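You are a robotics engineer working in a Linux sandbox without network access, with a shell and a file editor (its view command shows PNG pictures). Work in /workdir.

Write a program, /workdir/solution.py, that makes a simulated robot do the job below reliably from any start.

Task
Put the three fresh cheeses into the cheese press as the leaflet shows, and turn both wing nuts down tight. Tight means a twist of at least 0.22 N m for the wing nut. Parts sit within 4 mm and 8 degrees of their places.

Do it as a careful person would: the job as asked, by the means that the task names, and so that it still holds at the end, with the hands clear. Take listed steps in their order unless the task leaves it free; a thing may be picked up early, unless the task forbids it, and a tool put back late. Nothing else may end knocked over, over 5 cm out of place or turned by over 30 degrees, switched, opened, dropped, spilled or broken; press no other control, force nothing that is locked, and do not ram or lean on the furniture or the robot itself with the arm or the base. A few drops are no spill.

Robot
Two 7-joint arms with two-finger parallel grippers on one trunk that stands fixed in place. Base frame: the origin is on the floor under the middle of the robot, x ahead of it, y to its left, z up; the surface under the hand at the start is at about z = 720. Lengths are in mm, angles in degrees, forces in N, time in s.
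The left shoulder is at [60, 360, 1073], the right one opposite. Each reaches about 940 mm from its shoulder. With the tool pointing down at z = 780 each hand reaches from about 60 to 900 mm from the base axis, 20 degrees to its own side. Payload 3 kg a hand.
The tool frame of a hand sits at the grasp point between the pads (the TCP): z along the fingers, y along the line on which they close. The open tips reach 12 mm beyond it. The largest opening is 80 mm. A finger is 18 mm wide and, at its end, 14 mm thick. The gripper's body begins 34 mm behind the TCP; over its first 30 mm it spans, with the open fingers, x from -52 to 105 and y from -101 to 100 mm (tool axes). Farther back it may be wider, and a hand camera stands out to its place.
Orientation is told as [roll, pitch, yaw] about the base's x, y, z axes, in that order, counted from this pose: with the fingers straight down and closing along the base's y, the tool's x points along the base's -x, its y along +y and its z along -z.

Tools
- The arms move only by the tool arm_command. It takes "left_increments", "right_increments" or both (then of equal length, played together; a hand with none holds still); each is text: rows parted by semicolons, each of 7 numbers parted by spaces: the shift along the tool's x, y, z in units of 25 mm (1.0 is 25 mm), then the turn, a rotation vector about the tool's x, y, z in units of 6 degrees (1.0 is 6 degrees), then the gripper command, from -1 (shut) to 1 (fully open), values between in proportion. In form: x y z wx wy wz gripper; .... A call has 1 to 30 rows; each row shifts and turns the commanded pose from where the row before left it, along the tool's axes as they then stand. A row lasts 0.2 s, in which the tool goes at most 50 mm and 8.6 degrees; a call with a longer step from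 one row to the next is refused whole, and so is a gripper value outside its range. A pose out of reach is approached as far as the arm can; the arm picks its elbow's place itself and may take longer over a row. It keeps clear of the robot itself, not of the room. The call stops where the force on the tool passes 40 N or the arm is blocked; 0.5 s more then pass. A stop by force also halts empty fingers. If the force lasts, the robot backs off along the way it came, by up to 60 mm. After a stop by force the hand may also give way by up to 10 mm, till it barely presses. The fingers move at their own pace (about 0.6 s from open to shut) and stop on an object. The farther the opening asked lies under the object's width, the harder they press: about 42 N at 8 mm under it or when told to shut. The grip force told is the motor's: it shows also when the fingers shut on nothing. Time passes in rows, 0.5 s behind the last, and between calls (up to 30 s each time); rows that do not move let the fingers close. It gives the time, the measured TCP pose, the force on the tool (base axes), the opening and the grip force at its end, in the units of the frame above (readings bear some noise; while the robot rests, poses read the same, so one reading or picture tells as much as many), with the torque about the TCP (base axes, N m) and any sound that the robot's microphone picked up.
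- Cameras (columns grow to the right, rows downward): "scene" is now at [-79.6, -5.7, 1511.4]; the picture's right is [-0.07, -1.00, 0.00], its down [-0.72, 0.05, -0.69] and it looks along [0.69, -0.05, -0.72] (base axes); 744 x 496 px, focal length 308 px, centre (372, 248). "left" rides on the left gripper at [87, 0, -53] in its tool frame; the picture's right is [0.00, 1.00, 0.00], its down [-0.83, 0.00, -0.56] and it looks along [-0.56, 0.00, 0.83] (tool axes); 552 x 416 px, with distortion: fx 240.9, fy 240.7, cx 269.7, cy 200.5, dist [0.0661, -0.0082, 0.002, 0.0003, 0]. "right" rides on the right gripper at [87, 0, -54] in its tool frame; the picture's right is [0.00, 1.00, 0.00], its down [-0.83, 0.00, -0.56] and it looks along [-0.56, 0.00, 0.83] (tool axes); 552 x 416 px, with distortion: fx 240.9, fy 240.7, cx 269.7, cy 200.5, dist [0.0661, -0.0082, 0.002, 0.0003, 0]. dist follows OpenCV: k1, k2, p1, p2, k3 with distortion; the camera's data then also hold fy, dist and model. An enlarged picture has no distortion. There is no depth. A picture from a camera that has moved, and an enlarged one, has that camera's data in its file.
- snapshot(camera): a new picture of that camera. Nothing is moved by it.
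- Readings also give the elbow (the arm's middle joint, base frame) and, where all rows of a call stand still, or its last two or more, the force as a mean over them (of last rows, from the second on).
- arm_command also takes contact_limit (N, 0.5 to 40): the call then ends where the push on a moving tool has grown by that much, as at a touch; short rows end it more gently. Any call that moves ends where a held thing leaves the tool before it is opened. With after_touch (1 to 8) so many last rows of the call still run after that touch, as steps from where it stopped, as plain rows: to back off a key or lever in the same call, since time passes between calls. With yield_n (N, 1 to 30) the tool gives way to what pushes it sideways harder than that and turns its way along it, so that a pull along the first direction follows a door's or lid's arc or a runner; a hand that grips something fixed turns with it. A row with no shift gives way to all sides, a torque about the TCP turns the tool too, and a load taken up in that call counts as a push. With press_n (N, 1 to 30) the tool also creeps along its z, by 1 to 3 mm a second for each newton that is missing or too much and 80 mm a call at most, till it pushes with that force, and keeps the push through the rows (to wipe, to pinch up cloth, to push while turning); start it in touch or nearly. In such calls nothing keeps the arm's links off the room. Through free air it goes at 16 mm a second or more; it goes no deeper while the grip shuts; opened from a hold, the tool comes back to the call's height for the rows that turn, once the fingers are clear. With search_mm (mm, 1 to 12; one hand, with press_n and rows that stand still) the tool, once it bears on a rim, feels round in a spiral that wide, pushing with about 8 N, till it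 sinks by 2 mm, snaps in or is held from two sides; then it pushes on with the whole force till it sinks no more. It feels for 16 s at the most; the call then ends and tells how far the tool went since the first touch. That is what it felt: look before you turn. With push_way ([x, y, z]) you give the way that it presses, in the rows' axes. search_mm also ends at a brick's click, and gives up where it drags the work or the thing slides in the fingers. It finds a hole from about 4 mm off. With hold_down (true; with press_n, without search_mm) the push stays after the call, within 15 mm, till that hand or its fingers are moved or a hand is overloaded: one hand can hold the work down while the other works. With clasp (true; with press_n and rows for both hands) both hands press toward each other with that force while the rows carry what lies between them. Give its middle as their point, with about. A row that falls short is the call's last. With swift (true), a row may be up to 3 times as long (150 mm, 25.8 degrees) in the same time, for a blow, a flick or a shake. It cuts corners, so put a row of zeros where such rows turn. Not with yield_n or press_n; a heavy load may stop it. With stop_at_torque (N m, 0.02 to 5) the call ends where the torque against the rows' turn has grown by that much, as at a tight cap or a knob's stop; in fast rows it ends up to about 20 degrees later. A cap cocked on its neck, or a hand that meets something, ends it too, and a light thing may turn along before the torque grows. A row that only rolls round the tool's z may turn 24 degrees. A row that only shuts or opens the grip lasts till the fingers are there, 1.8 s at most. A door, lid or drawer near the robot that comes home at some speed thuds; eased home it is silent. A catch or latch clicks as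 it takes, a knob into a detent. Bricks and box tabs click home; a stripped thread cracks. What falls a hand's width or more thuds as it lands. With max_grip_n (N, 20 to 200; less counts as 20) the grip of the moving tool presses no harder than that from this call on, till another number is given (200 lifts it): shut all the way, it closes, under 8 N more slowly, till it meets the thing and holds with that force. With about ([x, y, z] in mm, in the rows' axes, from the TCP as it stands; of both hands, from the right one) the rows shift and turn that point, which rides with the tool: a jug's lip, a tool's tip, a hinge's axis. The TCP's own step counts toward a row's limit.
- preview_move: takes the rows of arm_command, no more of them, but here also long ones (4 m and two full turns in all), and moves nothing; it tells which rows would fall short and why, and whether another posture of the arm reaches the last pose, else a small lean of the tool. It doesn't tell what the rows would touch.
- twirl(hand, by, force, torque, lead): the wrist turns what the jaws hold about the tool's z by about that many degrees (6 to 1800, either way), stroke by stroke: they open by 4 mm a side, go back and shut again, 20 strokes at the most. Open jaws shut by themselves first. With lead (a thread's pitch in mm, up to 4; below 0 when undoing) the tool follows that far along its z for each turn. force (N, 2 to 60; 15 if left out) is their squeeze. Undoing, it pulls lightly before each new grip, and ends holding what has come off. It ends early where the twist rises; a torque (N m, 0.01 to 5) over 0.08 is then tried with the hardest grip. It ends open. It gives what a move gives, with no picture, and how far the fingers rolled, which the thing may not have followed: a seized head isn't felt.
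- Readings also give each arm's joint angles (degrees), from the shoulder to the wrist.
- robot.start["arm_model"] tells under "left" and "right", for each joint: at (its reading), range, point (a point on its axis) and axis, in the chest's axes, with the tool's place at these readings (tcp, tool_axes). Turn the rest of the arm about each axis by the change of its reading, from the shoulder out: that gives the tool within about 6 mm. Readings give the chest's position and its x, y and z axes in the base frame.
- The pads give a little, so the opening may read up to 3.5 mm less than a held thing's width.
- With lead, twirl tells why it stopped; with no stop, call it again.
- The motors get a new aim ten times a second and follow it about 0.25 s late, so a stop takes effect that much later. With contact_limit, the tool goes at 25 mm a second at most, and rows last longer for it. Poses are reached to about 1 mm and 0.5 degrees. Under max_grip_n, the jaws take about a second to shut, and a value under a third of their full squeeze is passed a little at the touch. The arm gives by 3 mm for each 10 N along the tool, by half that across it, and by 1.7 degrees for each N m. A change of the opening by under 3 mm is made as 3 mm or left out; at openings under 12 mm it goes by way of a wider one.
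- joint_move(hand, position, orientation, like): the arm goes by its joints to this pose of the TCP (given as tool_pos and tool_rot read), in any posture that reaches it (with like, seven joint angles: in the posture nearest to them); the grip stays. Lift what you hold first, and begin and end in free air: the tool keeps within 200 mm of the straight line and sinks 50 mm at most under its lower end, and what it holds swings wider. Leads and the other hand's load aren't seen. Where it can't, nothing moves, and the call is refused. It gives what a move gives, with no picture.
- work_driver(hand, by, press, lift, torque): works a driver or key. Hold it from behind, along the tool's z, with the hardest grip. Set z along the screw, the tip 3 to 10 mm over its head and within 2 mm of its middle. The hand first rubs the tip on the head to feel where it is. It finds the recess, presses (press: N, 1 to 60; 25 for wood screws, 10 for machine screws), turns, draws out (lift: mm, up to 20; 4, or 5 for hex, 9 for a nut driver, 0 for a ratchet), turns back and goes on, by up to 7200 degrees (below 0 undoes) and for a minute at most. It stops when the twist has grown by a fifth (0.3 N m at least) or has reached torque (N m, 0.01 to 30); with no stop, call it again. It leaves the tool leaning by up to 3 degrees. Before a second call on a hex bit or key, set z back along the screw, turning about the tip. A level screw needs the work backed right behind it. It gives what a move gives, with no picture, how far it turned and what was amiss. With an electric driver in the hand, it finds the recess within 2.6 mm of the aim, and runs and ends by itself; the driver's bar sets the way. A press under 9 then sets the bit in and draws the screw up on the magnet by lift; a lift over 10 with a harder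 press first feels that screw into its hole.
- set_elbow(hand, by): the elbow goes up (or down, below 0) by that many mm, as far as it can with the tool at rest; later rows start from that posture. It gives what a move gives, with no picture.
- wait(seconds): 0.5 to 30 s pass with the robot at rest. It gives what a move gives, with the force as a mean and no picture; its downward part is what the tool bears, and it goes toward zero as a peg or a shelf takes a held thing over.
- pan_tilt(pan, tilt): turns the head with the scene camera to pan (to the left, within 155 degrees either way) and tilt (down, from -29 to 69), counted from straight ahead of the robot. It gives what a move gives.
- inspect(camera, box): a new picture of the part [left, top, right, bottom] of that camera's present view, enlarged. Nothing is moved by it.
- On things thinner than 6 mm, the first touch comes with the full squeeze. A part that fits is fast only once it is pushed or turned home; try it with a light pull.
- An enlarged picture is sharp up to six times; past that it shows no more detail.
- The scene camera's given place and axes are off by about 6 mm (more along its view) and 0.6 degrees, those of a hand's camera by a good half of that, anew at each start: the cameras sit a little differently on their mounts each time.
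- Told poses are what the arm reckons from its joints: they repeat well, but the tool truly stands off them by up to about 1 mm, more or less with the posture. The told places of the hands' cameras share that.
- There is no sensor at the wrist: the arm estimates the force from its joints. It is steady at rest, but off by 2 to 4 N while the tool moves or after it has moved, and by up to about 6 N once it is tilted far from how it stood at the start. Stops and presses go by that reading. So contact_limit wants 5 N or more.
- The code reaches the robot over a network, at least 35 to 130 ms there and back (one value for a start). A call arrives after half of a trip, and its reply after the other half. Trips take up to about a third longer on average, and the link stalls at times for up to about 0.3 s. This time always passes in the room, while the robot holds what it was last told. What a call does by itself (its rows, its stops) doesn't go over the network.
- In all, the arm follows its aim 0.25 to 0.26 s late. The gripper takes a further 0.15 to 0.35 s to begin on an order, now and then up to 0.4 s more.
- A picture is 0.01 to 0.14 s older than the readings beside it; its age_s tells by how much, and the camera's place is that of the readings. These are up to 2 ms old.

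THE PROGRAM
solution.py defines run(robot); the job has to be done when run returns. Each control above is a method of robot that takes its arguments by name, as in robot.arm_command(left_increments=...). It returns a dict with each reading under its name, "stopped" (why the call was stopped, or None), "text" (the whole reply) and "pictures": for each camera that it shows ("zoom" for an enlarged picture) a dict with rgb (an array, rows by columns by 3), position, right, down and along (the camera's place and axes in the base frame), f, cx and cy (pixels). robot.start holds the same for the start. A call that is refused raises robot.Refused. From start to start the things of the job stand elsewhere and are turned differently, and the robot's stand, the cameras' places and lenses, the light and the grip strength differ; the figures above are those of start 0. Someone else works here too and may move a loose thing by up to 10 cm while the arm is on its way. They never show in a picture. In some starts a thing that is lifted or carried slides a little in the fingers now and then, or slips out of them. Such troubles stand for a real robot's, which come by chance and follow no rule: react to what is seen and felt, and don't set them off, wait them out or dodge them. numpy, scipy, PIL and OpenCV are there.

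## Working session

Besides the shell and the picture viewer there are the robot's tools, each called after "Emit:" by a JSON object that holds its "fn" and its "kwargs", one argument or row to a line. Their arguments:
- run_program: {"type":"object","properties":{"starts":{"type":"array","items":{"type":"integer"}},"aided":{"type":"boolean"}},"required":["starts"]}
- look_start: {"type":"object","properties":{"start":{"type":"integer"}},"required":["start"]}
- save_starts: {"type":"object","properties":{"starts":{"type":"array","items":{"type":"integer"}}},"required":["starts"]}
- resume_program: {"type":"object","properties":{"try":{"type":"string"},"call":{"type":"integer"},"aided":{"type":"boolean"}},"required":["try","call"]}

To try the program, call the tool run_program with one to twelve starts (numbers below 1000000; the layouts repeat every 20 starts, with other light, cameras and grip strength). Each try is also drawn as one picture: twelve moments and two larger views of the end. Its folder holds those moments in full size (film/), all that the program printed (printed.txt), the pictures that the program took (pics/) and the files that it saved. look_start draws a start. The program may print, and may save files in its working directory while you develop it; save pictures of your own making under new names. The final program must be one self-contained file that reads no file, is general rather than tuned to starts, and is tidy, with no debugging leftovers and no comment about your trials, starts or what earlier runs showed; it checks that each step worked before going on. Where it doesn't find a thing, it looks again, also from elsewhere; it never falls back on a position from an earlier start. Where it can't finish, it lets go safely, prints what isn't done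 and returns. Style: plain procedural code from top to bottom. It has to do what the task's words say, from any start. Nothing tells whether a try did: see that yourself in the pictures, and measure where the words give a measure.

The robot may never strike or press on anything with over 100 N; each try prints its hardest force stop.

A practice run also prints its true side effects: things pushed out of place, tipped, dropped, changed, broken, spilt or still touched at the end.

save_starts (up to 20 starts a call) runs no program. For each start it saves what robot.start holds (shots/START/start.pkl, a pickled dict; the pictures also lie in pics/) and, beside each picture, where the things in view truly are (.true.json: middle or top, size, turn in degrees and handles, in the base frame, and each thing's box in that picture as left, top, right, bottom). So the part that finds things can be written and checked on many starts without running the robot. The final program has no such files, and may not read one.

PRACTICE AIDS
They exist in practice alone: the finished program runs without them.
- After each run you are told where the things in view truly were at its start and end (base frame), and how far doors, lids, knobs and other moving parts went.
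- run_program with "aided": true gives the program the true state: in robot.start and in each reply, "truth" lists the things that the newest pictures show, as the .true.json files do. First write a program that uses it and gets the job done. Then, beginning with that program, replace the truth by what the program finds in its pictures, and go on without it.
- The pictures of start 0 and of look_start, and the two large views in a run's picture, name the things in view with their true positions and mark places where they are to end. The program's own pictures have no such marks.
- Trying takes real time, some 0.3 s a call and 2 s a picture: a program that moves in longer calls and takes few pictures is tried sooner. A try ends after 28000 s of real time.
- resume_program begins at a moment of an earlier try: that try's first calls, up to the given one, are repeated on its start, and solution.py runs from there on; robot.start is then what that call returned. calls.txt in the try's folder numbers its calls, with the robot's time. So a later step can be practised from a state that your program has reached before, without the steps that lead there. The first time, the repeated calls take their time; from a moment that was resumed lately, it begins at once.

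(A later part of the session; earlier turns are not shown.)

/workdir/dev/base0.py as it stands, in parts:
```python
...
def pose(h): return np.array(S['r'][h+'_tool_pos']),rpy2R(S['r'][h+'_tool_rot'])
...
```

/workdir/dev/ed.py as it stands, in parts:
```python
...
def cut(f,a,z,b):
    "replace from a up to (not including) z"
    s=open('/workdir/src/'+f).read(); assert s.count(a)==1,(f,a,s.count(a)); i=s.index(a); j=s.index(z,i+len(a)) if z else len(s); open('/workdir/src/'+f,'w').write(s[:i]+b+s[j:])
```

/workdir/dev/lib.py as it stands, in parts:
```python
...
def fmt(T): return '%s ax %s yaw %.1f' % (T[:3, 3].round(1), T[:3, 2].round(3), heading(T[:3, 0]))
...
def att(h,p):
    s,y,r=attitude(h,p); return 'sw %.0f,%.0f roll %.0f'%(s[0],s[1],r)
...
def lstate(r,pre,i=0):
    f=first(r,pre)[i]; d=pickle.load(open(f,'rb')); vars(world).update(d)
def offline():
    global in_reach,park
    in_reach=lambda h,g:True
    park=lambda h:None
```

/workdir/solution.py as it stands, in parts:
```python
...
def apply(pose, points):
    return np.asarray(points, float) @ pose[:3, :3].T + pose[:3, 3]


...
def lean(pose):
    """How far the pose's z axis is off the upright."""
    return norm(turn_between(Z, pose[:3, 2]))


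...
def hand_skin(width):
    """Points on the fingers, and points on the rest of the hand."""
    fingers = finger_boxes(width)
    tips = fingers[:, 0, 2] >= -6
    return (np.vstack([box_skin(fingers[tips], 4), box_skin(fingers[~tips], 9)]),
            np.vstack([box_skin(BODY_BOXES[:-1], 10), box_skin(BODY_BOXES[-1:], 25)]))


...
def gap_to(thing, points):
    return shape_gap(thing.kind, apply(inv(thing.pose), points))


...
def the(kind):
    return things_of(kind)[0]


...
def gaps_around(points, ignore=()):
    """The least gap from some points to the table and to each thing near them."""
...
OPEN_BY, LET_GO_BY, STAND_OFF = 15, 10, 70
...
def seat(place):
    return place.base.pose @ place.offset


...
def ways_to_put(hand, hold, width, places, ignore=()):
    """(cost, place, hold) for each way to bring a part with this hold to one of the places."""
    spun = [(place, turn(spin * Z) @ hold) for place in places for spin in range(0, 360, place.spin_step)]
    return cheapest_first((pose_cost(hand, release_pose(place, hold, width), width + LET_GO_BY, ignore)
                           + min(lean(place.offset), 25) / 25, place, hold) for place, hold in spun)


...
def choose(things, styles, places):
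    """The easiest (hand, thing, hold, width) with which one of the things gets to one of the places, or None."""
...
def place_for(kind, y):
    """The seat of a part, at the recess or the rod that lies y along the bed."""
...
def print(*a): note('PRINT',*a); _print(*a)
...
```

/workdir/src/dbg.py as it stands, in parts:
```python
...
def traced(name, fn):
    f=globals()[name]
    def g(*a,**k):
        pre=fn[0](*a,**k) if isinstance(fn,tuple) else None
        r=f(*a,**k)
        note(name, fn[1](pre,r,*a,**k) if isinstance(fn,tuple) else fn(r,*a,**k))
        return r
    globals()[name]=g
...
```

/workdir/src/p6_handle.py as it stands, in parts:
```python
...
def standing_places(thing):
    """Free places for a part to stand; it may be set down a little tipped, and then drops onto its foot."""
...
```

```bash
cd /workdir && cat src/p6_handle.py
```

```text
# ---------------------------------------------------------------- choosing a grip
# A hold is the tool's pose in the frame of a part. A place is a seat on a base thing.

OPEN_BY, LET_GO_BY, STAND_OFF = 15, 10, 70
ACROSS = turn(-90 * Z) @ DOWN
HUB = turn(-22.5 * Z) @ shift(15 * Z) @ DOWN


def make_place(base, offset, entry=0.0, floor=0.0, spin_step=15):
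    """Above the seat, the part first meets the base at entry, and the fingers have to stay over floor."""
    return SimpleNamespace(base=base, offset=offset, entry=entry, floor=floor, spin_step=spin_step)


def seat(place):
    return place.base.pose @ place.offset


def cheapest_first(options):
    return sorted((option for option in options if np.isfinite(option[0])), key=lambda option: option[0])


def pad_holds(drawback, frame, contacts, width, offsets):
    """Slides the pads about and keeps the holds in which they cover the points of contact."""
    found = []
    for x, z in offsets:
        hold = frame @ shift((-x, 0, -z))
        along, _, deep = apply(inv(hold), contacts).T
        margin = np.min([9 - abs(along), deep + 6, 12 - deep, (18 - abs(along) - deep) / 1.4])
        if margin > 1:
            found.append((drawback + 3 * np.exp(-margin / 2), hold, width))
    return found


def both_ways(*angles):
    return sorted({side * angle for angle in angles for side in (1, -1)})


def nut_holds(nut):
    """Holds across the wings' tips, across the hub's faces, and on the faces of one wing."""
    found, up = [], nut.pose[2, :3]
    roll = np.clip(wrap(heading(up) - 90, 180), -24, 24) * (40 < lean(nut.pose) < 140)
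    for skew, tilt in product({round(roll), round(roll / 2)}, both_ways(0, 20, 35, 45, 55, 67, 90, 115, 135, 160, 180)):
        corner = np.array([21, np.clip(skew / 4, -WING_HALF, WING_HALF), 0])
        frame = shift(14 * Z) @ turn(skew * Z) @ turn(tilt * X) @ ACROSS
        found += pad_holds(abs(skew) / 40, frame, [14 * Z + corner, 14 * Z - corner], 40,
                           product((0, 2.5, -2.5, 5, -5), np.arange(1, 11, 1.25)))
    for face, roll, skew in product((90, -90), both_ways(0, 15, 30), both_ways(0, 8, 16)):
        frame = shift(5.5 * Z) @ turn(roll * Z) @ turn((face + skew) * X) @ DOWN
        found += [(0.7 + abs(roll) / 25 + abs(skew) / 12, frame @ shift(-(13.5 + abs(roll) / 9) * Z), 11)]
    for end, tilt in product((1, -1), (-20, 0, 20, 40, 60, 90, 120, 150)):
        frame = shift((16 * end, 0, 16 - max(tilt, 0) / 25)) @ turn(end * tilt * Y) @ DOWN
        found += [(1.0, frame @ shift((-3 * end * (tilt > 100), 0, -8)), 2 * WING_HALF)]
    return [option for option in found if up @ option[1][:3, 2] < -0.45]


def holds(thing, final):
    """The ways to hold a part, as (drawback, hold, width): those that bring it to its seat, or all."""
    if thing.kind == "nut":
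        return [(0, HUB, 17)] if final else nut_holds(thing)
    if thing.kind == "beam":
        ways = [(47, 0)] if final else product(both_ways(0, 47, 100, 120, 135), both_ways(0, 6, 12, 18))
        return [(abs(slant) / 10 + abs(y) / 120, shift((0, y, 9)) @ turn(slant * Y) @ shift(5.5 * Z) @ ACROSS,
                 32 + abs(slant) // 6) for y, slant in ways]
    width, heights = {"mould": (60, (52, 40)), "cheese": (51, (37, 27)), "follower": (24, (35, 28))}[thing.kind]
    ways = [(height, tilt, width) for height in heights for tilt in (0, 12, 25, 40, 55)]
    if not final:
        ways += [(heights[1], tilt, width) for tilt in (70, 90)]
        ways += [(15 if thing.kind == "mould" else 5, tilt, 2 * GIRTH[thing.kind]) for tilt in (115, 135, 160)]
    return [(tilt / 80 + 0.8 * (height < heights[0]), shift(height * Z) @ turn(tip * Y) @ DOWN, width)
            for height, tilt, width in ways for tip in both_ways(tilt)]


def release_pose(place, hold, width):
    """Where the tool lets go of a part: as near to its seat as the fingers get."""
    pose = seat(place) @ hold
    lowest = apply(pose, hand_skin(round(width + LET_GO_BY))[0])[:, 2].min() - seat(place)[2, 3]
    return shift(max(0, place.floor - lowest) * Z) @ pose


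def put_cost(hand, place, hold, width, ignore):
    """The cost of the pose in which a part is let go; it is higher where something blocks the camera's sight."""
    pose = release_pose(place, hold, width)
    cost = pose_cost(hand, pose, width + LET_GO_BY, ignore) + lean(place.offset) / 25 * (lean(place.offset) < 45)
    if np.isfinite(cost) and place.base.kind != "board":
        sight = apply(pose, np.linspace(0.4, 0.9, 9)[:, None] * world.mount[hand][:3, 3])
        cost += 1.5 * np.exp(-max(0, gaps_around(sight, ignore).min()) / 8)
    return cost


def ways_to_put(hand, hold, width, places, ignore=()):
    """(cost, place, hold) for each way to bring a part with this hold to one of the places."""
    spun = [(place, turn(spin * Z) @ hold) for place in places for spin in range(0, 360, place.spin_step)]
    return cheapest_first((put_cost(hand, place, hold, width, ignore), place, hold) for place, hold in spun)


def ways_to_pick(hand, thing, hold, width):
    if thing.kind == "nut":
        spun = [hold, hold @ turn(180 * Z)]
    else:
        spun = [turn(spin * Z) @ hold for spin in range(0, 360, 180 if thing.kind == "beam" else 15)]
    return cheapest_first((pose_cost(hand, thing.pose @ hold, width + OPEN_BY, [thing]), hold) for hold in spun)


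def clear_approach(hand, thing, hold, width):
    return all(np.isfinite(pose_cost(hand, thing.pose @ hold @ shift(-back * Z), width + OPEN_BY, [thing]))
               for back in np.linspace(15, STAND_OFF, 4))


def choose(things, places):
    """The easiest (hand, thing, hold, width) with which one of the things gets to one of the places, or None."""
    starts, options = [], []
    for thing in things if places else ():
        for (drawback, hold, width), hand in product(holds(thing, places[0].base.kind != "board"), HANDS):
            starts += [(drawback + cost, hand, thing, spun, width)
                       for cost, spun in ways_to_pick(hand, thing, hold, width)[:3]]
    for cost, hand, thing, hold, width in cheapest_first(starts)[:300]:
        if len(options) > 8 and cost > options[4][0]:
            break
        if clear_approach(hand, thing, hold, width):
            options = cheapest_first(options + [
                (cost + more, release_pose(place, last, width), hand, thing, hold, width)
                for more, place, last in ways_to_put(hand, hold, width, places, [thing])[:1]])
    for _, release, hand, thing, hold, width in options[:20]:
        pose = thing.pose @ hold
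        park(OTHER[hand])
        if in_reach(hand, [shift(120 * Z) @ pose, pose, shift(120 * Z) @ release, release]):
            return hand, thing, hold, width
    return None


# ---------------------------------------------------------------- picking and putting

def squeeze_gently(hand, width):
    """Holds a cheese with a few newtons, so that it keeps no dent."""
    asked = width - 1.4
    for attempt in range(3):
        if attempt:
            set_jaws(hand, width + 4)
        set_jaws(hand, asked)
        squeeze = command("wait", seconds=0.8)[hand + "_finger_force"]
        if squeeze > 2.8:
            break
        asked -= (4 - squeeze) / 4.5


def grip(hand, thing, width):
    if thing.kind == "cheese":
        squeeze_gently(hand, width)
    else:
        set_jaws(hand, 0, 35)
        command("wait", seconds=0.8)
    if abs(opening(hand) - width) > 6 or not squeezing(hand):
        set_jaws(hand, width + OPEN_BY)
        move(hand, tool(hand) @ shift(-STAND_OFF * Z), 12)
        lose(thing, f"the fingers have missed the {thing.kind}")
    grasp = inv(tool(hand)) @ thing.pose
    if abs(grasp[1, 2]) < 0.1:
        grasp = turn_about(apply(grasp, HEIGHT[thing.kind] / 2 * Z),
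                           turn_between(grasp[:3, 2], unit(grasp[:3, 2] * (1, 0, 1)))) @ grasp
        grasp[1, 3] = 0
    thing.hand, thing.grasp = hand, grasp


def fit_load(hand, views):
    """Measures how the held part sits in the fingers."""
    load, frame, fits = load_of(hand), tool(hand), []
    loose = load.kind == "nut" and abs(load.grasp[1, 1]) < 0.8
    spread = (2, 1, 2, 6, 6, 6) if loose else (2, 0.3, 2, 0.5, 4, 0.5)
    for sag, swing in product((0, 5, -5, 10), (0, 10, -10)):
        start = shift(-sag * Z) @ frame @ turn(swing * Y) @ load.grasp
        fits.append(refine(load.kind, start, views, spread, [load], axes=frame))
        if fits[0][1] > 0.6:
            break
    pose, score = max(fits, key=lambda fit: fit[1] - norm((fit[0] - load.pose)[:3, 3]) / 100)
    if score > 0.45:
        load.pose, load.grasp = pose, inv(frame) @ pose
    return score


def look_at_load(hand):
    load = load_of(hand)
    if load.kind == "beam":
        views = [picture_of(hand, apply(tool(hand), (x, 0, -4)), radius) for x, radius in ((80, 16), (30, 200))]
    else:
        views = [picture_of(hand, middle(load.kind, load.pose) - 10 * Z, RADIUS[load.kind] + 15)]
    return views[0], fit_load(hand, views)


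def pick(things, places):
    """Lifts the thing that is easiest to bring to one of the places; returns the hand, or None if none is."""
    for _ in range(4):
        choice = choose(things, places)
        if choice is None:
            return None
        hand, thing, hold, width = choice
        kind, expected = thing.kind, thing.pose
        set_jaws(hand, width + OPEN_BY)
        travel(hand, expected @ hold @ shift(-STAND_OFF * Z))
        examine(thing, [picture_of(hand, middle(kind, expected), RADIUS[kind] + 20)])
        pose = thing.pose @ hold
        change = inv(expected @ hold) @ pose
        if norm(change[:3, 3]) < 10 and norm(turn_of(change)) < 8 \
                and np.isfinite(pose_cost(hand, pose, opening(hand), [thing], -0.7)):
            break
    else:
        raise Trouble(f"the {kind} is seen differently at each look")
    move(hand, pose @ shift(-30 * Z), 15)
    settle(hand, pose @ shift(-25 * Z))
    if move(hand, pose, 2.5, contact_limit=6) and norm((tool(hand) - pose)[:3, 3]) > 3:
        move(hand, pose @ shift(-STAND_OFF * Z), 15)
        lose(thing, f"the fingers meet something on their way to the {kind}")
    grip(hand, thing, width)
    move(hand, shift(50 * Z) @ tool(hand), 12)
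    check_load(hand)
    look_at_load(hand)
    return hand


def fit_base(base, view):
    """Corrects the place of the bed or a mould by a close picture."""
    starts = [base.pose, slide(base.kind, [base.pose], view, 8)[0][1]]
    pose, score = max((refine(base.kind, start, [view], level(2, 0.05), [base]) for start in starts),
                      key=lambda fit: fit[1])
    if score < 0.25:
        raise Trouble(f"the {base.kind} is not where it was")
    base.pose = pose
    return score


def fit_rods(views, spread):
    """Corrects the place of the bed by close pictures of its rods; returns whether they show them well."""
    bed = the("bed")
    starts = [bed.pose] + [shift(2.5 * bearing(way)) @ bed.pose for way in range(0, 360, 60)]
    fits = [refine("rods", start, views, spread, [bed]) for start in starts]
    pose, score = fits[0] if fits[0][1] > 0.55 else max(fits, key=lambda fit: fit[1])
    if score > 0.5:
        move_bed(shift((bed.pose - pose)[2, 3] * Z) @ pose)
    return score > 0.5


def line_up(hand, place, hold):
    """Holds the part just over its place; returns the pose in which to let go of it."""
    load = load_of(hand)
    spin = hold @ load.grasp

    def poses():
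        held = spin @ inv(load.grasp)
        return shift((place.entry + 9) * Z) @ seat(place) @ held, release_pose(place, held, opening(hand))

    if place.base.kind == "bed" and load.kind == "beam":
        travel(hand, shift(place.base.pose[:3, :3] @ (-40, 0, -26)) @ poses()[0])
        views = [picture_of(hand, apply(place.base.pose, (0, y, ROD_TOP - 8)), 14) for y in RODS]
        if not fit_rods(views, (2, 2, 1, 0.001, 0.001, 0.5)):
            raise Trouble("the rods are not where they were")
        move(hand, shift(28 * Z) @ tool(hand), 10)
    travel(hand, poses()[0])
    for _ in range(3):
        view, score = look_at_load(hand)
        if place.base.kind == "board":
            return poses()[1]
        if score < 0.35:
            raise Trouble(f"the {load.kind} has shifted in the fingers")
        if load.kind in ("beam", "nut"):
            fit_rods([view], level(1, 0.001))
        else:
            fit_base(place.base, view)
        hover, release = poses()
        change = inv(tool(hand)) @ hover
        settle(hand, hover)
        if norm(change[:3, 3]) < 2 and norm(turn_of(change)) < 2:
            break
    return release


def let_go(hand):
    load_of(hand).hand = None
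    set_jaws(hand, min(80, opening(hand) + LET_GO_BY))
    command("wait", seconds=0.5)
    move(hand, shift(60 * Z) @ tool(hand), 12)


def way_to(hand, places):
    """The easiest (place, hold) that the arm reaches with what it holds, or None."""
    for _, place, hold in ways_to_put(hand, inv(load_of(hand).grasp), opening(hand), places)[:12]:
        hover = shift((place.entry + 9) * Z) @ seat(place) @ hold
        if in_reach(hand, route(hand, hover) + [release_pose(place, hold, opening(hand))]):
            return place, hold
    return None


def put(hand, places):
    """Lowers the held part onto the easiest of the places and lets go; returns whether it has."""
    load = load_of(hand)
    for _ in range(3):
        way = way_to(hand, places)
        if way is None:
            break
        release = line_up(hand, *way)
        hover, expected = tool(hand), release @ load.grasp
        move(hand, release, 2.5, contact_limit=7)
        check_load(hand)
        if way[0].base.kind != "board":
            look_at_load(hand)
        if way[0].base.kind == "board" or load.pose[2, 3] - expected[2, 3] < 3.5:
            let_go(hand)
            load.pose = respin(load.kind, seat(way[0]), load.pose)
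            return True
        move(hand, hover, 5)
    return False


def free_spots(thing):
    """The best few free spots, in the board's frame: roomy ones that both hands reach."""
    board, spots = the("board"), []
    rows = (-160,) if thing.kind == "beam" else (-165, -70, 0, 70) if thing.kind == "nut" else (-70, -35, 0, 35, 70)
    for x, y in product(rows, range(-380, 381, 20)):
        offset = shift((x, y, 0 if x < -140 else 12 if x < 20 and y < -130 else 10))
        pose = board.pose @ offset
        points = apply(pose, (fixed_edges("beam") if thing.kind == "beam" else ring(30, 0))[:, :3] * (1, 1, 0) + 6 * Z)
        room = gaps_around(points + 12 * Z, [thing, board])[1:].min(initial=40)
        if gaps_around(points, [thing]).min() > 3 and room > 12 and norm((pose - thing.pose)[:2, 3]) > 15:
            far = max(norm(pose[:2, 3] - SHOULDER[hand][:2]) for hand in HANDS)
            spots.append((far / 5 - min(room, 40), offset))
    return [offset for _, offset in cheapest_first(spots)[:12:4]]


def standing_places(thing):
    """Free places for a part to stand; it may be set down a little tipped, and then drops onto its foot."""
    board, spots = the("board"), free_spots(thing)
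    if thing.kind == "beam":
        return [make_place(board, spot, floor=2, spin_step=180) for spot in spots]
    return [make_place(board, spot @ shift(GIRTH[thing.kind] * np.sin(np.radians(tip)) * Z) @ turn(tip * Y), floor=2 - tip / 3)
            for spot, tip in product(spots, (0, 12, 24))]


def lying_places(thing):
    """Free places for a part to lie with its top toward the robot."""
    girth, spin_step = GIRTH.get(thing.kind, 0), 180 if thing.kind == "nut" else 15
    return [make_place(the("board"), spot @ shift(girth * Z) @ turn(yaw * Z) @ turn(90 * X) @ shift(-HEIGHT[thing.kind] / 3 * Z),
                       floor=2 - girth, spin_step=spin_step)
            for spot, yaw in product(free_spots(thing)[:2], (-120, -90, -60)) if girth]
```

```bash
cd /workdir && cat src/p7_steps.py src/p8_nuts.py src/p9_main.py src/dbg.py src/e_m.py
```

```text
# ---------------------------------------------------------------- the steps of the leaflet

def beyond_reach(bed):
    """By how much the farther rod stands too far for a hand that points straight down."""
    return max(norm((apply(bed, RODS[1] * SIDE[hand] * Y) - SHOULDER[hand])[:2]) for hand in HANDS) - 785


def draw_bed_near():
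    """Slides the empty bed a little on its board, if a rod is out of reach."""
    bed = the("bed")
    if beyond_reach(bed.pose) < 3:
        return
    rim = np.vstack([outline([(48, 148, z), (-48, 148, z), (-48, -148, z), (48, -148, z)], 5) for z in (8, 20, 32)])
    options = []
    for x, y, yaw in product(range(0, -41, -5), range(-30, 31, 10), range(-10, 11, 2)):
        goal = shift((x, y, 0)) @ bed.pose @ turn(yaw * Z)
        way = norm((goal - world.bed_start)[:2, 3])
        if way < 42 and gaps_around(apply(goal, rim[:, :3]), [bed]).min() > 5:
            options.append((max(beyond_reach(goal), -10) + way / 6 + abs(yaw) / 3, goal))
    grips = cheapest_first((pose_cost(hand, bed.pose @ hold, 30), hand, hold) for hand in HANDS
                           for hold in (shift((-39.5, 0, BED_TOP + 8)) @ turn(yaw * Z) @ DOWN for yaw in (90, -90)))
    if not options or not grips:
        raise Trouble("the bed cannot be drawn within reach")
    goal, (_, hand, hold) = cheapest_first(options)[0][1], grips[0]
    park(OTHER[hand])
    set_jaws(hand, 30)
    travel(hand, shift(30 * Z) @ bed.pose @ hold)
    fit_base(bed, picture_of(hand, apply(bed.pose, BED_TOP * Z), 70))
    move(hand, bed.pose @ hold, 4, contact_limit=8)
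    set_jaws(hand, 0)
    move(hand, goal @ inv(bed.pose) @ tool(hand), 2.5)
    set_jaws(hand, 28)
    move(hand, shift(60 * Z) @ tool(hand), 12)
    bed.pose = goal
    find_bed_again()


def place_for(kind, y):
    """The seat of a part, at the recess or the rod that lies y along the bed."""
    bed = the("bed")
    if kind == "mould":
        return make_place(bed, shift((0, y, RECESS_FLOOR)), BED_TOP - RECESS_FLOOR)
    if kind == "beam":
        return make_place(bed, shift(BEAM_SEAT * Z), ROD_TOP - BEAM_SEAT, -20, 180)
    if kind == "nut":
        return make_place(bed, shift((0, y, NUT_SEAT)), ROD_TOP - NUT_SEAT)
    mould = min(things_of("mould", True), key=lambda mould: norm(mould.pose[:3, 3] - apply(bed.pose, y * Y)))
    height = MOULD_FLOOR + HEIGHT["cheese"] * (kind == "follower")
    return make_place(mould, shift(height * Z), HEIGHT["mould"] - height, HEIGHT["mould"] - height + 2.5)


def set_aside(hand):
    load = load_of(hand)
    if not (put(hand, standing_places(load)) or put(hand, lying_places(load))):
        raise Trouble(f"the {hand} hand finds no place for what it holds")


def fetch(parts, place):
    """Lifts one of the parts with a hold that brings it to its place.

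    A part that lies awkwardly is first stood on a free spot, or at least laid there, and gripped anew.
    """
    plain = [part for part in parts if part.kind != "nut" and lean(part.pose) < 25]
    hand = pick(plain, [place])
    if hand:
        return hand
    part = min(parts, key=lambda part: lean(part.pose))
    for _ in range(6):
        if part.kind != "beam":
            study(part)
        hand = pick([part], [place])
        if hand:
            return hand
        hand = pick([part], standing_places(part)) or pick([part], lying_places(part))
        if hand is None:
            break
        set_aside(hand)
    raise Trouble(f"no {part.kind} can be brought to its place")


def sits_right(hand, part):
    """Whether the pictures show a part on its seat; if not, it is taken to be where they show it."""
    kind, seated, centre = part.kind, part.pose, middle(part.kind, part.pose)
    views = [picture_of(hand, centre, RADIUS[kind] + 20)]
    for side in (40, -40, None):
        raised = [shift(up * Z) @ seated for up in ((0,) if len(views) == 1 else range(0, 61, 6))]
        pose, score = max((refine(kind, start, views, (2, 2, 2, 4, 4, 4), [part]) for start in raised),
                          key=lambda fit: fit[1])
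        if score > 0.4 and norm((pose - seated)[:3, 3]) < 3.5 and lean(pose) < 6:
            return True
        if side:
            way = Z + 0.5 * bearing(heading(SHOULDER[hand] - centre) + side)
            views.append(look(hand, centre, RADIUS[kind] + 30, 130 + RADIUS[kind], way))
    part.pose = pose
    return False


def put_in(kind, y=0):
    """Brings a mould, a cheese, a follower or the beam to its seat."""
    place = place_for(kind, y)
    hand = fetch(things_of(kind, False), place)
    part = load_of(hand)
    if not put(hand, [place]):
        raise Trouble(f"the {kind} does not go down to its seat")
    part.placed = sits_right(hand, part)
    if not part.placed:
        raise Trouble(f"the {kind} does not sit right")


# ---------------------------------------------------------------- screwing the wing nuts

PITCH, PAST_WINGS, LOOSE_HEIGHT = 1.25, 52, 1.2
TWIST = 0.5


def roll(hand, by, step=22.5, **options):
    """Turns the tool about its own axis, clockwise as seen from above; returns why it stopped early, or None."""
    count = max(1, int(np.ceil(abs(by) / step)))
    poses = [turn(by * row / count * Z) for row in range(count + 1)]
    return command("arm_command", **rows_along(hand, poses), **options)["stopped"]


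def roll_left(hand, pose):
    """How far the wrist can still turn clockwise."""
    return attitude(hand, pose)[2] + WRIST_TRAVEL - 20


def wound_back(hand, pose, spin_step):
    """The pose, spun about its axis so that it leaves the wrist the most room to turn clockwise."""
    spun = [pose @ turn(spin * Z) for spin in range(0, 360, spin_step)]
    return max(spun, key=lambda pose: roll_left(hand, pose) * (roll_left(hand, pose) < 2 * WRIST_TRAVEL - 38))


def over_seat(nut):
    return apply(inv(the("bed").pose), nut.pose[:3, 3])[2] - NUT_SEAT


def catch_thread(hand, place):
    """Sets the held nut on a rod and turns it until a light pull no longer lifts it; returns whether it is fast."""
    nut = load_of(hand)
    for _ in range(3):
        pose = wound_back(hand, seat(place) @ inv(nut.grasp), 10)
        move(hand, line_up(hand, place, inv(seat(place)) @ pose), 1.5, contact_limit=5)
        for _ in range(3):
            if over_seat(nut) > 9:
                roll(hand, 30, 6, press_n=4)
        if over_seat(nut) > 11:
            roll(hand, 0, press_n=8, search_mm=2)
        if over_seat(nut) < 11:
            roll(hand, roll_left(hand, tool(hand)), 15, press_n=4, stop_at_torque=TWIST)
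        check_load(hand)
        if move(hand, shift(18 * Z) @ tool(hand), 1, contact_limit=6) and over_seat(nut) < 11:
            return True
    return False


def take_hub(hand, nut):
    """Opens past the wings, winds the wrist back and grips the nut's hub, with the fingers just behind its wings."""
    pose = wound_back(hand, nut.pose @ HUB, 180)
    if opening(hand) < PAST_WINGS - 3:
        set_jaws(hand, PAST_WINGS)
    back = roll_left(hand, tool(hand)) - roll_left(hand, pose)
    if abs(back) > 8:
        roll(hand, back)
    move(hand, pose, 5, contact_limit=10)
    set_jaws(hand, 0, 35)
    if not squeezing(hand) or opening(hand) > 24:
        leave_nut(hand)
        raise Trouble("the fingers have missed the nut's hub")


def leave_nut(hand):
    set_jaws(hand, PAST_WINGS)
    move(hand, shift(50 * Z) @ tool(hand), 12)


def stroke(hand, nut, most, step, **options):
    """Grips a nut anew and turns it on; returns how far the hand went, and whether the twist stopped it."""
    take_hub(hand, nut)
    before = tool(hand)
    stopped = roll(hand, min(most, roll_left(hand, before)), step, stop_at_torque=TWIST, **options)
    turned = roll_left(hand, before) - roll_left(hand, tool(hand))
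    followed = max(0, turned - 12) if stopped else turned
    nut.pose = nut.pose @ shift(-PITCH * followed / 360 * Z) @ turn(-followed * Z)
    return turned, bool(stopped)


def run_down(hand, nut):
    """Spins a nut down to just over the beam."""
    while over_seat(nut) > LOOSE_HEIGHT:
        if stroke(hand, nut, 180, 22.5, press_n=3)[1]:
            break


def see_on_rod(hand, nut):
    """Measures how high a nut stands on its rod, and how it is turned."""
    view = picture_of(hand, middle("nut", nut.pose), 42)
    poses = [nut.pose @ turn(spin * Z) for spin in range(-90, 90, 10)]
    pose, score = best_fit("nut", poses, [view], 12, (2, 2, 1.5, 0.1, 0.1, 5), [nut])
    if score < 0.45:
        raise Trouble("the nut is not seen on its rod")
    nut.pose = pose
    return score


def start_nut(y):
    """Brings a nut onto a rod and spins it down."""
    place = place_for("nut", y)
    hand = fetch(things_of("nut", False), place)
    nut = load_of(hand)
    if not catch_thread(hand, place):
        raise Trouble("the nut does not take the thread")
    look_at_load(hand)
    spin = heading((inv(seat(place)) @ nut.pose)[:3, 0])
    nut.pose, nut.hand, nut.placed = seat(place) @ shift(over_seat(nut) * Z) @ turn(spin * Z), None, True
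    run_down(hand, nut)
    leave_nut(hand)


def tighten():
    """Turns the nuts down by turns, until neither gives way to the twist any more."""
    nuts = sorted(things_of("nut"), key=lambda nut: nut.pose[1, 3])
    firm = 0
    for hand, nut in list(zip(("right", "left"), nuts)) * 10:
        park(OTHER[hand])
        set_jaws(hand, PAST_WINGS)
        travel(hand, shift(40 * Z) @ wound_back(hand, nut.pose @ HUB, 180))
        see_on_rod(hand, nut)
        if over_seat(nut) > LOOSE_HEIGHT + 1:
            run_down(hand, nut)
        turned, stopped = stroke(hand, nut, 120, 4)
        firm = firm + 1 if stopped and turned < 24 and over_seat(nut) < 3 else 0
        if not stopped:
            stroke(hand, nut, 120, 4)
        leave_nut(hand)
        if firm == 2:
            return
    raise Trouble("the nuts do not come tight")


# ---------------------------------------------------------------- the job

def get_ready():
    for hand in HANDS:
        park(hand)
    for hand in HANDS:
        calibrate(hand)
    find_press()
    world.bed_start = the("bed").pose


def find_parts():
    survey()
    if missing():
        raise Trouble(f"a {missing()[0]} is not in sight")


def recover():
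    """Empties the hands, and looks again for the press and for whatever has gone astray."""
    for hand in HANDS:
        if load_of(hand):
            check_load(hand)
            set_aside(hand)
    for hand in HANDS:
        park(hand)
        set_jaws(hand, 80)
    if things_of("leaflet"):
        find_bed_again()
        if not things_of("beam"):
            find_beam(world.lost_at)
        for kind in missing():
            find_again(kind, world.lost_at)
        if missing():
            raise Trouble(f"a {missing()[0]} is not in sight")


def withdraw(hand):
    """Sets down what the hand still holds, and takes the hand clear of the press."""
    try:
        if load_of(hand):
            move(hand, shift((world.table + 10 - tool(hand)[2, 3]) * Z) @ tool(hand), 5, contact_limit=6)
            let_go(hand)
        park(hand)
    except Trouble as trouble:
        print(trouble)


def run(robot):
    begin(robot)
    steps = [("find the press", get_ready), ("find the parts", find_parts), ("draw the bed near", draw_bed_near)]
    steps += [(f"put the {where} {kind} in", partial(put_in, kind, y)) for kind in ("mould", "cheese", "follower")
              for where, y in (("right", RECESSES[0]), ("left", RECESSES[2]), ("middle", RECESSES[1]))]
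    steps += [("put the beam on", partial(put_in, "beam")), ("start the right nut", partial(start_nut, RODS[0])),
              ("start the left nut", partial(start_nut, RODS[1])), ("tighten the nuts", tighten)]
    setbacks = 0
    while steps and setbacks < 6:
        try:
            if setbacks:
                recover()
            steps[0][1]()
            steps, setbacks = steps[1:], 0
        except Trouble as trouble:
            print(f"{steps[0][0]}: {trouble}")
            setbacks += 1
    for hand in HANDS:
        withdraw(hand)
    print("Not done: " + ", ".join(name for name, _ in steps) if steps else "The press is filled and both nuts are tight.")


# ================= development aids
import pickle, time, os
np.set_printoptions(precision=2, suppress=True, linewidth=200)
LOG = []
_T0 = time.process_time()
np.set_printoptions(legacy='1.25')
def note(*a):
    with open('notes.txt', 'a') as f:
        f.write('%6.1f ' % getattr(world, 'reading', {}).get('t', 0) + ' '.join(str(x) for x in a) + '\n')
def fmt(T):
    return '%s ax %s yaw %.1f' % (T[:3, 3].round(1), T[:3, 2].round(3), heading(T[:3, 0]))
def show(h, tag=''):
    r = world.reading
    note(tag, h, r[h+'_tool_pos'], r[h+'_tool_rot'], 'F', r[h+'_wrist_force'], 'M', r[h+'_moment'], 'w', r[h+'_gripper_width'], r[h+'_finger_force'], 'q', np.round(r[h+'_joint angles']))
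_command = command
NCALL = [0]
def command(name, **a):
    r = _command(name, **a)
    NCALL[0] += 1
    if r.get('stopped'): note('  STOP', name, r['stopped'][:110])
    if 'truth' in r and r.get('pictures'): world.truth = r['truth']
    return r
_make_view = make_view
def make_view(picture, pose):
    v = _make_view(picture, pose); v.raw = {k: picture[k] for k in ('f', 'cx', 'cy')}; return v
_picture_of = picture_of
def picture_of(camera, point, radius):
    v = _picture_of(camera, point, radius)
    v.index = len(LOG)
    LOG.append(dict(v.raw, png=cv2.imencode('.png', v.rgb)[1], pose=v.pose, hands=v.hands, camera=camera, point=np.array(point), radius=radius,
                    truth=getattr(world, 'truth', None), t=world.reading['t'], things=[(t.kind, t.pose.copy(), t.placed, t.hand) for t in world.things], mount=world.mount[camera]))
    return v
def dump():
    pickle.dump(LOG, open('log.pkl', 'wb'))
    note('cpu', round(time.process_time() - _T0), 'calls', NCALL[0], 'pics', len(LOG))
def true_of(name):
    return [t for t in getattr(world, 'truth', []) if name in t['name']]
NAME={'bed':'bed','beam':'beam','board':'draining','leaflet':'leaflet','mould':'mould','cheese':'fresh','follower':'follower','nut':'nut'}
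def terr(kind,pose):
    c=middle(kind,pose); ts=true_of(NAME[kind])
    if not ts: return ''
    t=min(ts,key=lambda t:norm(c[:2]-t['centre'][:2])); return 'ERR %s tilt %.1f/%s'%((c-t['centre']).round(1),lean(pose),t.get('tilt'))
def traced(name, fn):
    f=globals()[name]
    def g(*a,**k):
        pre=fn[0](*a,**k) if isinstance(fn,tuple) else None
        r=f(*a,**k)
        note(name, fn[1](pre,r,*a,**k) if isinstance(fn,tuple) else fn(r,*a,**k))
        return r
    globals()[name]=g
def dd(a,b):
    c=inv(a)@b; return '%s %s'%((b-a)[:3,3].round(1),turn_of(b@inv(a)).round(1))
traced('examine',(lambda t,v:t.pose.copy(),lambda p,r,t,v:'%s #%d %.2f d %s %s'%(t.kind,v[0].index,r,dd(p,t.pose),terr(t.kind,t.pose))))
traced('fit_load',(lambda h,v:load_of(h).pose.copy(),lambda p,r,h,v:'#%d %.2f d %s %s'%(v[0].index,r,dd(p,load_of(h).pose),terr(load_of(h).kind,load_of(h).pose))))
traced('fit_base',(lambda t,v:t.pose.copy(),lambda p,r,t,v:'%s %.2f d %s %s'%(t.kind,r,dd(p,t.pose),terr(t.kind,t.pose))))
traced('choose',lambda r,t,st,p:'%s none'%st if r is None else '%s %s %s at %s hold %s %.0f w %s %s cpu %.0f'%(st,r[0],r[1].kind,r[1].pose[:3,3].round(),r[2][:3,3].round(),180-lean(r[2]),r[3],att(r[0],r[1].pose@r[2]),time.process_time()-_T0))
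traced('grip',lambda r,h,t,w:'%.1f %.1f'%(opening(h),world.reading[h+'_finger_force']))
traced('line_up',lambda r,h,p,o:att(h,r))
traced('sits_right',lambda r,h,t:'%s %s'%(r,terr(t.kind,t.pose)))
def save(tag):
    pickle.dump(dict(ncall=NCALL[0],**{k:v for k,v in vars(world).items() if k not in('robot','reading')}),open(tag+'.pkl','wb')); note('SAVE',tag,'call',NCALL[0])
def restore(robot,path):
    d=pickle.load(open(path,'rb')); NCALL[0]=d.pop('ncall'); vars(world).update(d); world.robot=robot; world.reading=robot.start
    for l in world.lens.values():
        if 'size' not in l: l['size']=np.array(l['rgb'].shape[1::-1]); l['rgb']=None
    if 'left_tool_pos' not in robot.start: command('wait',seconds=.5)
def att(h,p):
    s,y,r=attitude(h,p); return 'sw %.0f,%.0f roll %.0f'%(s[0],s[1],r)
traced('fit_rods',(lambda v,s:the('bed').pose.copy(),lambda p,r,v,s:'%.2f d %s'%(r,dd(p,the('bed').pose))))
traced('catch_thread',lambda r,h,p:'%s h %.1f'%(r,over_seat(load_of(h))))
def brief(h):
    r=world.reading; return '%s F %s w %s'%(r[h+'_tool_pos'],r[h+'_wrist_force'],r[h+'_gripper_width'])
traced('stroke',lambda r,h,n,m,s,**k:'%s %.0f %s h %.1f %s'%(h,r[0],r[1],over_seat(n),brief(h)))
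traced('see_on_rod',(lambda h,n:n.pose.copy(),lambda p,r,h,n:'%.2f d %s h %.1f %s'%(r,dd(p,n.pose),over_seat(n),terr('nut',n.pose))))
traced('find_bed_again',(lambda:the('bed').pose.copy(),lambda p,r:'d %s %s beyond %.0f'%(dd(p,the('bed').pose),terr('bed',the('bed').pose),beyond_reach(the('bed').pose))))
traced('find_press',lambda r:'%s beam %s beyond %.0f'%(terr('bed',the('bed').pose),terr('beam',the('beam').pose),beyond_reach(the('bed').pose)))
traced('survey',lambda r:'missing %s'%missing())
traced('find_again',lambda r,k,p:'%s missing %s'%(k,missing()))
traced('find_beam',lambda r,p:'%.2f %s'%(r,terr('beam',the('beam').pose)))
_follow=follow
def follow(hand,path,**k):
    n=len(path); a=tool(hand)[:3,3]; r=_follow(hand,path,**k)
    if r and 'left the tool' in r: note('  SLIP',hand,load_of(hand) and load_of(hand).kind,'rows',n,'from',a.round(),'at',tool(hand)[:3,3].round(),'to',path[-1][:3,3].round(),'F',world.reading[hand+'_finger_force'],world.reading['text'][-150:].replace('\n',' ') if 'thud' in world.reading['text'] else '')
    e=world.reading[hand+'_elbow']
    if e[2]<950: note('  LOW ELBOW',hand,e,tool(hand)[:3,3].round())
    return r
_print=print
def print(*a): note('PRINT',*a); _print(*a)
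def staged(name):
    f=globals()[name]
    def g(*a):
        tag='%s_%s_%d'%(name,'_'.join(str(x) for x in a),NCALL[0]); save(tag); note('real %.0f'%(time.time()-_W0))
        return f(*a)
    globals()[name]=g
_W0=time.time()
for _n in ('put_in','start_nut','tighten','recover','draw_bed_near'): staged(_n)
_run=run
def run(robot):
    try: _run(robot)
    finally: dump(); note('real %.0f'%(time.time()-_W0))
```

```bash
cd /workdir && ls; ls dev; cat dev/lib.py dev/sum.py dev/ed.py dev/see.py; cat dev/u3.py; which git; ls -la /workdir/.git 2>/dev/null | head
```

```text
a.png
all.txt
b.png
c.png
dev
m_scene.png
mk.sh
pics
runs
shots
solution.py
src
start0
ba.py
base0.py
cands.pkl
e1.py
e2.py
e3.py
e4.py
ed.py
fing.pkl
fit0.py
fixed.pkl
g1.py
g2.py
g3.py
g4.py
g5.py
g6.py
he.pkl
lib.py
mont.py
see.py
sum.py
t1.py
t2.py
t3.py
t4.py
t5.py
t6.py
t7.py
t8.py
t9.py
truth.py
u1.py
u2.py
u3.py
u4.py
import glob,pickle,sys
for _f in sorted(glob.glob('/workdir/src/p[0-9]*.py')): exec(compile(open(_f).read(),_f,'exec'))
np.set_printoptions(precision=2,suppress=True,linewidth=200)
world.things=[]; world.table=720.; world.middle=shift((770,0,720))
def rundir(r):
    return sorted(glob.glob(f'/workdir/runs/{r}*'))[0]
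def load(r): return pickle.load(open(rundir(r)+'/log.pkl','rb'))
def rgb(p): return cv2.imdecode(p['png'],1)
def toview(p):
    v=make_view(dict(p,rgb=rgb(p)),p['pose']); v.hands=p['hands']; return v
def gain(im): return np.clip(im*(240/np.percentile(im,99.5)),0,255).astype(np.uint8)
def draw(im,v,kind,pose,col=(255,0,255),ignore=()):
    e=facing_edges(kind,pose,v)
    for q in project(v,apply(pose,e[:,:3])):
        if np.abs(q).max()<2000: cv2.circle(im,tuple(int(z) for z in np.round(q*16)),18,col,-1,cv2.LINE_AA,4)
def mont(ims,cols,out='/workdir/a.png',size=(400,300),labels=None):
    o=[cv2.resize(im,size,interpolation=cv2.INTER_AREA) for im in ims]
    for im,l in zip(o,labels or []): cv2.putText(im,str(l),(4,16),0,.5,(255,255,0),1,cv2.LINE_AA)
    while len(o)%cols: o.append(np.zeros_like(o[0]))
    cv2.imwrite(out,np.vstack([np.hstack(o[i:i+cols]) for i in range(0,len(o),cols)])[:,:,::-1])
def fmt(T): return '%s ax %s yaw %.1f' % (T[:3, 3].round(1), T[:3, 2].round(3), heading(T[:3, 0]))
def state(r,tag):
    d=pickle.load(open(rundir(r)+'/'+tag+'.pkl','rb')); vars(world).update(d)
def fake(L,i):
    "readings as at picture i"
    r={'t':L[i]['t']}
    for h,(fr,w) in zip(HANDS,L[i]['hands']):
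        T=inv(fr); r[h+'_tool_pos']=T[:3,3]; r[h+'_tool_rot']=Rotation.from_matrix((T@DOWN)[:3,:3]).as_euler('xyz',degrees=True); r[h+'_gripper_width']=w
    world.reading=r
def att(h,p):
    s,y,r=attitude(h,p); return 'sw %.0f,%.0f roll %.0f'%(s[0],s[1],r)
def first(r,pre):
    fs=sorted(glob.glob(rundir(r)+'/'+pre+'*.pkl'),key=lambda f:int(f[:-4].split('_')[-1])); return fs
def lstate(r,pre,i=0):
    f=first(r,pre)[i]; d=pickle.load(open(f,'rb')); vars(world).update(d)
def offline():
    global in_reach,park
    in_reach=lambda h,g:True
    park=lambda h:None
import sys,glob,re
for d in sorted(glob.glob('/workdir/runs/%s*'%sys.argv[1]),key=lambda d:int(d.split('start')[-1])):
    try: L=open(d+'/notes.txt').read().split('\n')
    except: continue
    print('==',d.split('/')[-1],L[-3][:60],L[-2][7:])
    low=0
    for l in L:
        if 'LOW ELBOW' in l:
            low+=1
            if low<3: print(l[:150])
            continue
        bad=False
        m=re.search(r'ERR \[([^\]]*)\]',l)
        if m:
            e=[float(x) for x in m.group(1).split()]
            if 'bed' in l or 'find_press' in l: e[2]+=56
            if max(abs(x) for x in e)>4: bad=True
        m=re.match(r'\s*[\d.]+ (examine \w+ #\d+|fit_load #\d+|fit_base \w+|fit_rods|see_on_rod) ([\d.]+)',l)
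        if m and float(m.group(2))<0.5: bad=True
        if bad or 'PRINT' in l or 'SLIP' in l or 'False ERR' in l or 'catch_thread False' in l or 'find_beam' in l or 'find_again' in l or ('STOP' in l and not re.search('as much as was asked|torque grew|left the tool',l)) or "missing ['" in l: print(l[:190])
def sub(f,a,b):
    s=open('/workdir/src/'+f).read(); assert s.count(a)==1,(f,a,s.count(a)); open('/workdir/src/'+f,'w').write(s.replace(a,b))
def cut(f,a,z,b):
    "replace from a up to (not including) z"
    s=open('/workdir/src/'+f).read(); assert s.count(a)==1,(f,a,s.count(a)); i=s.index(a); j=s.index(z,i+len(a)) if z else len(s); open('/workdir/src/'+f,'w').write(s[:i]+b+s[j:])
# see.py run "indices" cols [width] [overlay]
from lib import *
L=load(sys.argv[1]); n=len(L); idx=list(eval(sys.argv[2])); w=int(sys.argv[4]) if len(sys.argv)>4 else 400
ims=[]
for i in idx:
    im=gain(rgb(L[i]))
    if len(sys.argv)>5:
        v=toview(L[i])
        for k,pose,pl,h in L[min(i+1,n-1)]['things'] if sys.argv[5]=='n' else L[i]['things']: draw(im,v,k,pose)
    ims.append(im)
mont(ims,int(sys.argv[3]),size=(w,w*3//4),labels=['%d %s %.0f'%(i,L[i]['camera'][0],L[i]['t']) for i in idx])
from lib import *
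from multiprocessing import Pool
import time
F=pickle.load(open('fixed.pkl','rb')); C=pickle.load(open('cands.pkl','rb'))
def flat(p,z): return shift((*p[:2,3],z))@turn(heading(p[:3,0])*Z)
import lib; lib.in_reach=lambda *a: True
lib.park=lambda h: None
def setup(r):
    world.things=[make_thing(k,flat(p,z)) for k,p,z in zip(('bed','beam','board','leaflet'),F[r],(730,742,720,720))]
    world.middle=the('board').pose
    the('beam').pose=the('bed').pose@shift(112*Z)
    world.things+=[make_thing(c['kind'],c['q']) for c in C if c['r']==r and c['k']<PARTS[c['kind']] and c['kind']=='nut']
def rest(nut):
    pts=fixed_edges('nut')[:,:3]
    for i in range(3): nut.pose=shift(-gaps_around(apply(nut.pose,pts),things_of('nut')).min()*Z)@nut.pose
def job(r):
    setup(r); out=[]
    board=the('board')
    for nut in things_of('nut'):
        rest(nut); t0=time.process_time()
        spot = free_spots(nut)[0]
        standing = [make_place(board, spot @ shift(9 * np.sin(np.radians(tip)) * Z) @ turn(tip * Y), spin_step=15) for tip in (0, 12, 24)]
        lying = [make_place(board, spot @ shift(9.5 * Z) @ turn(yaw * Z) @ turn(90 * X) @ shift(-7 * Z), floor=-8, spin_step=180) for yaw in (-120, -90, -60)]
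        up=nut.pose[2,:3]
        o='%s b%s tilt %3.0f roll %3.0f yawz %4.0f'%(r[-3:],apply(inv(board.pose),middle('nut',nut.pose)).round(),lean(nut.pose),wrap(heading(up)-90,180),heading(nut.pose[:3,2]))
        for st,pl in ((['nut tips'],standing),(['nut tips'],lying),(['nut ends'],lying)):
            c=choose([nut],st,pl)
            if c:
                p=nut.pose@c[2]; g=gaps_around(apply(p,hand_skin(c[3]+15)[0]),[nut]).min()
                o+=' | %s sw %2.0f gap %.1f'%(c[0][0],180-lean(p),g)
            else: o+=' |       -        '
        out.append(o+' %.0fs'%(time.process_time()-t0))
    return '\n'.join(out)
if __name__=='__main__':
    with Pool(2) as p:
        for o in p.imap(job,list(F)): print(o,flush=True)which: no git in (/usr/local/sbin:/usr/local/bin:/usr/sbin:/usr/bin:/sbin:/bin)
```

```bash
cd /workdir && mkdir -p bak && cp -r src bak/src_$(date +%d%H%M) && cp solution.py bak/solution_032.py && cd dev && python3 - <<'E'
from ed import *
cut('dbg.py',"traced('choose'","traced('grip'","""traced('choose',lambda r,t,p:'%s->%s none cpu %.0f'%(t and t[0].kind,p and (p[0].base.kind,round(lean(p[0].offset))),time.process_time()-_T0) if r is None else '->%s %s %s at %s lean %.0f hold %s %.0f w %s %s cpu %.0f'%((p[0].base.kind,round(lean(p[0].offset))),r[0],r[1].kind,r[1].pose[:3,3].round(),lean(r[1].pose),r[2][:3,3].round(),180-lean(r[2]),r[3],att(r[0],r[1].pose@r[2]),time.process_time()-_T0))
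""")
E
cat > u5.py <<'E'
exec(open('/workdir/dev/lib.py').read())
from multiprocessing import Pool
import time
offline()
def desc(c,nut):
    if not c: return '-'
    h,t,hold,w=c; p=t.pose@hold
    g=gaps_around(apply(p,hand_skin(round(w+OPEN_BY))[0]),[t]).min()
    own=gap_to(t,apply(p,hand_skin(round(w+OPEN_BY))[0])).min()
    return '%s w%.0f hold %s sw %2.0f gap %.1f own %.1f'%(h[0],w,hold[:3,3].round(),180-lean(p),g,own)
def job(r):
    out=[]
    lstate(r,'put_in_beam')
    b=the('beam'); t0=time.process_time()
    c=choose([b],[place_for('beam',0)])
    o='%s final %s'%(r,desc(c,b))
    if not c:
        sp=standing_places(b)
        c=choose([b],sp); o+=' | stand(%d) %s'%(len(sp),desc(c,b))
        if c:
            w=ways_to_put(c[0],c[2],c[3],sp,[b])[0]; b.pose=seat(w[1]); o+=' at %s'%fmt(b.pose)
            o+=' | then '+desc(choose([b],[place_for('beam',0)]),b)
    return o+' %.0fs'%(time.process_time()-t0)
if __name__=='__main__':
    with Pool(2) as p:
        for o in p.imap(job,['032*start%d'%s for s in (44,50,58,47,55,43)]): print(o,flush=True)
E
export OMP_NUM_THREADS=1; ls /workdir/runs | tail -10; python3 u5.py
```

```text
031_start23
031_start24
032_start42
032_start43
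032_start44
032_start46
032_start47
032_start50
032_start55
032_start58
032*start44 final - | stand(3) r w33 hold [  -1. -135.   14.] sw  6 gap 10.6 own 7.2 at [611.6  48.9 720. ] ax [-0.  0.  1.] yaw -0.1 | then r w32 hold [ -0. -47.  14.] sw  0 gap 2.5 own 7.5 0s
032*start50 final - | stand(3) r w33 hold [  -1. -135.   14.] sw  6 gap 10.6 own 7.2 at [610.1  -2.5 720. ] ax [-0. -0.  1.] yaw -1.7 | then r w32 hold [ -0. -47.  14.] sw  0 gap 2.5 own 7.5 0s
032*start58 final - | stand(3) r w33 hold [  -1. -135.   14.] sw  6 gap 10.6 own 7.2 at [549.1  -4.7 720. ] ax [-0.  0.  1.] yaw -0.2 | then r w32 hold [ -0. -47.  14.] sw  0 gap 2.5 own 7.5 0s
032*start47 final - | stand(3) r w33 hold [  -1. -135.   14.] sw  6 gap 10.6 own 7.2 at [557.5  86.5 720. ] ax [-0. -0.  1.] yaw -0.7 | then r w32 hold [ -0. -47.  14.] sw  0 gap 2.5 own 7.5 1s
032*start55 final - | stand(3) l w32 hold [  0. 135.  14.] sw  0 gap 14.5 own 7.5 at [568.6  85.  720. ] ax [ 0. -0.  1.] yaw -0.1 | then l w32 hold [ 0. 47. 14.] sw  0 gap 2.5 own 7.5 0s
032*start43 final - | stand(3) l w33 hold [ -1. 135.  14.] sw  6 gap 10.6 own 7.2 at [543.   82.8 720. ] ax [-0.  0.  1.] yaw 0.4 | then l w32 hold [ 0. 47. 14.] sw  0 gap 2.5 own 7.5 0s
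```

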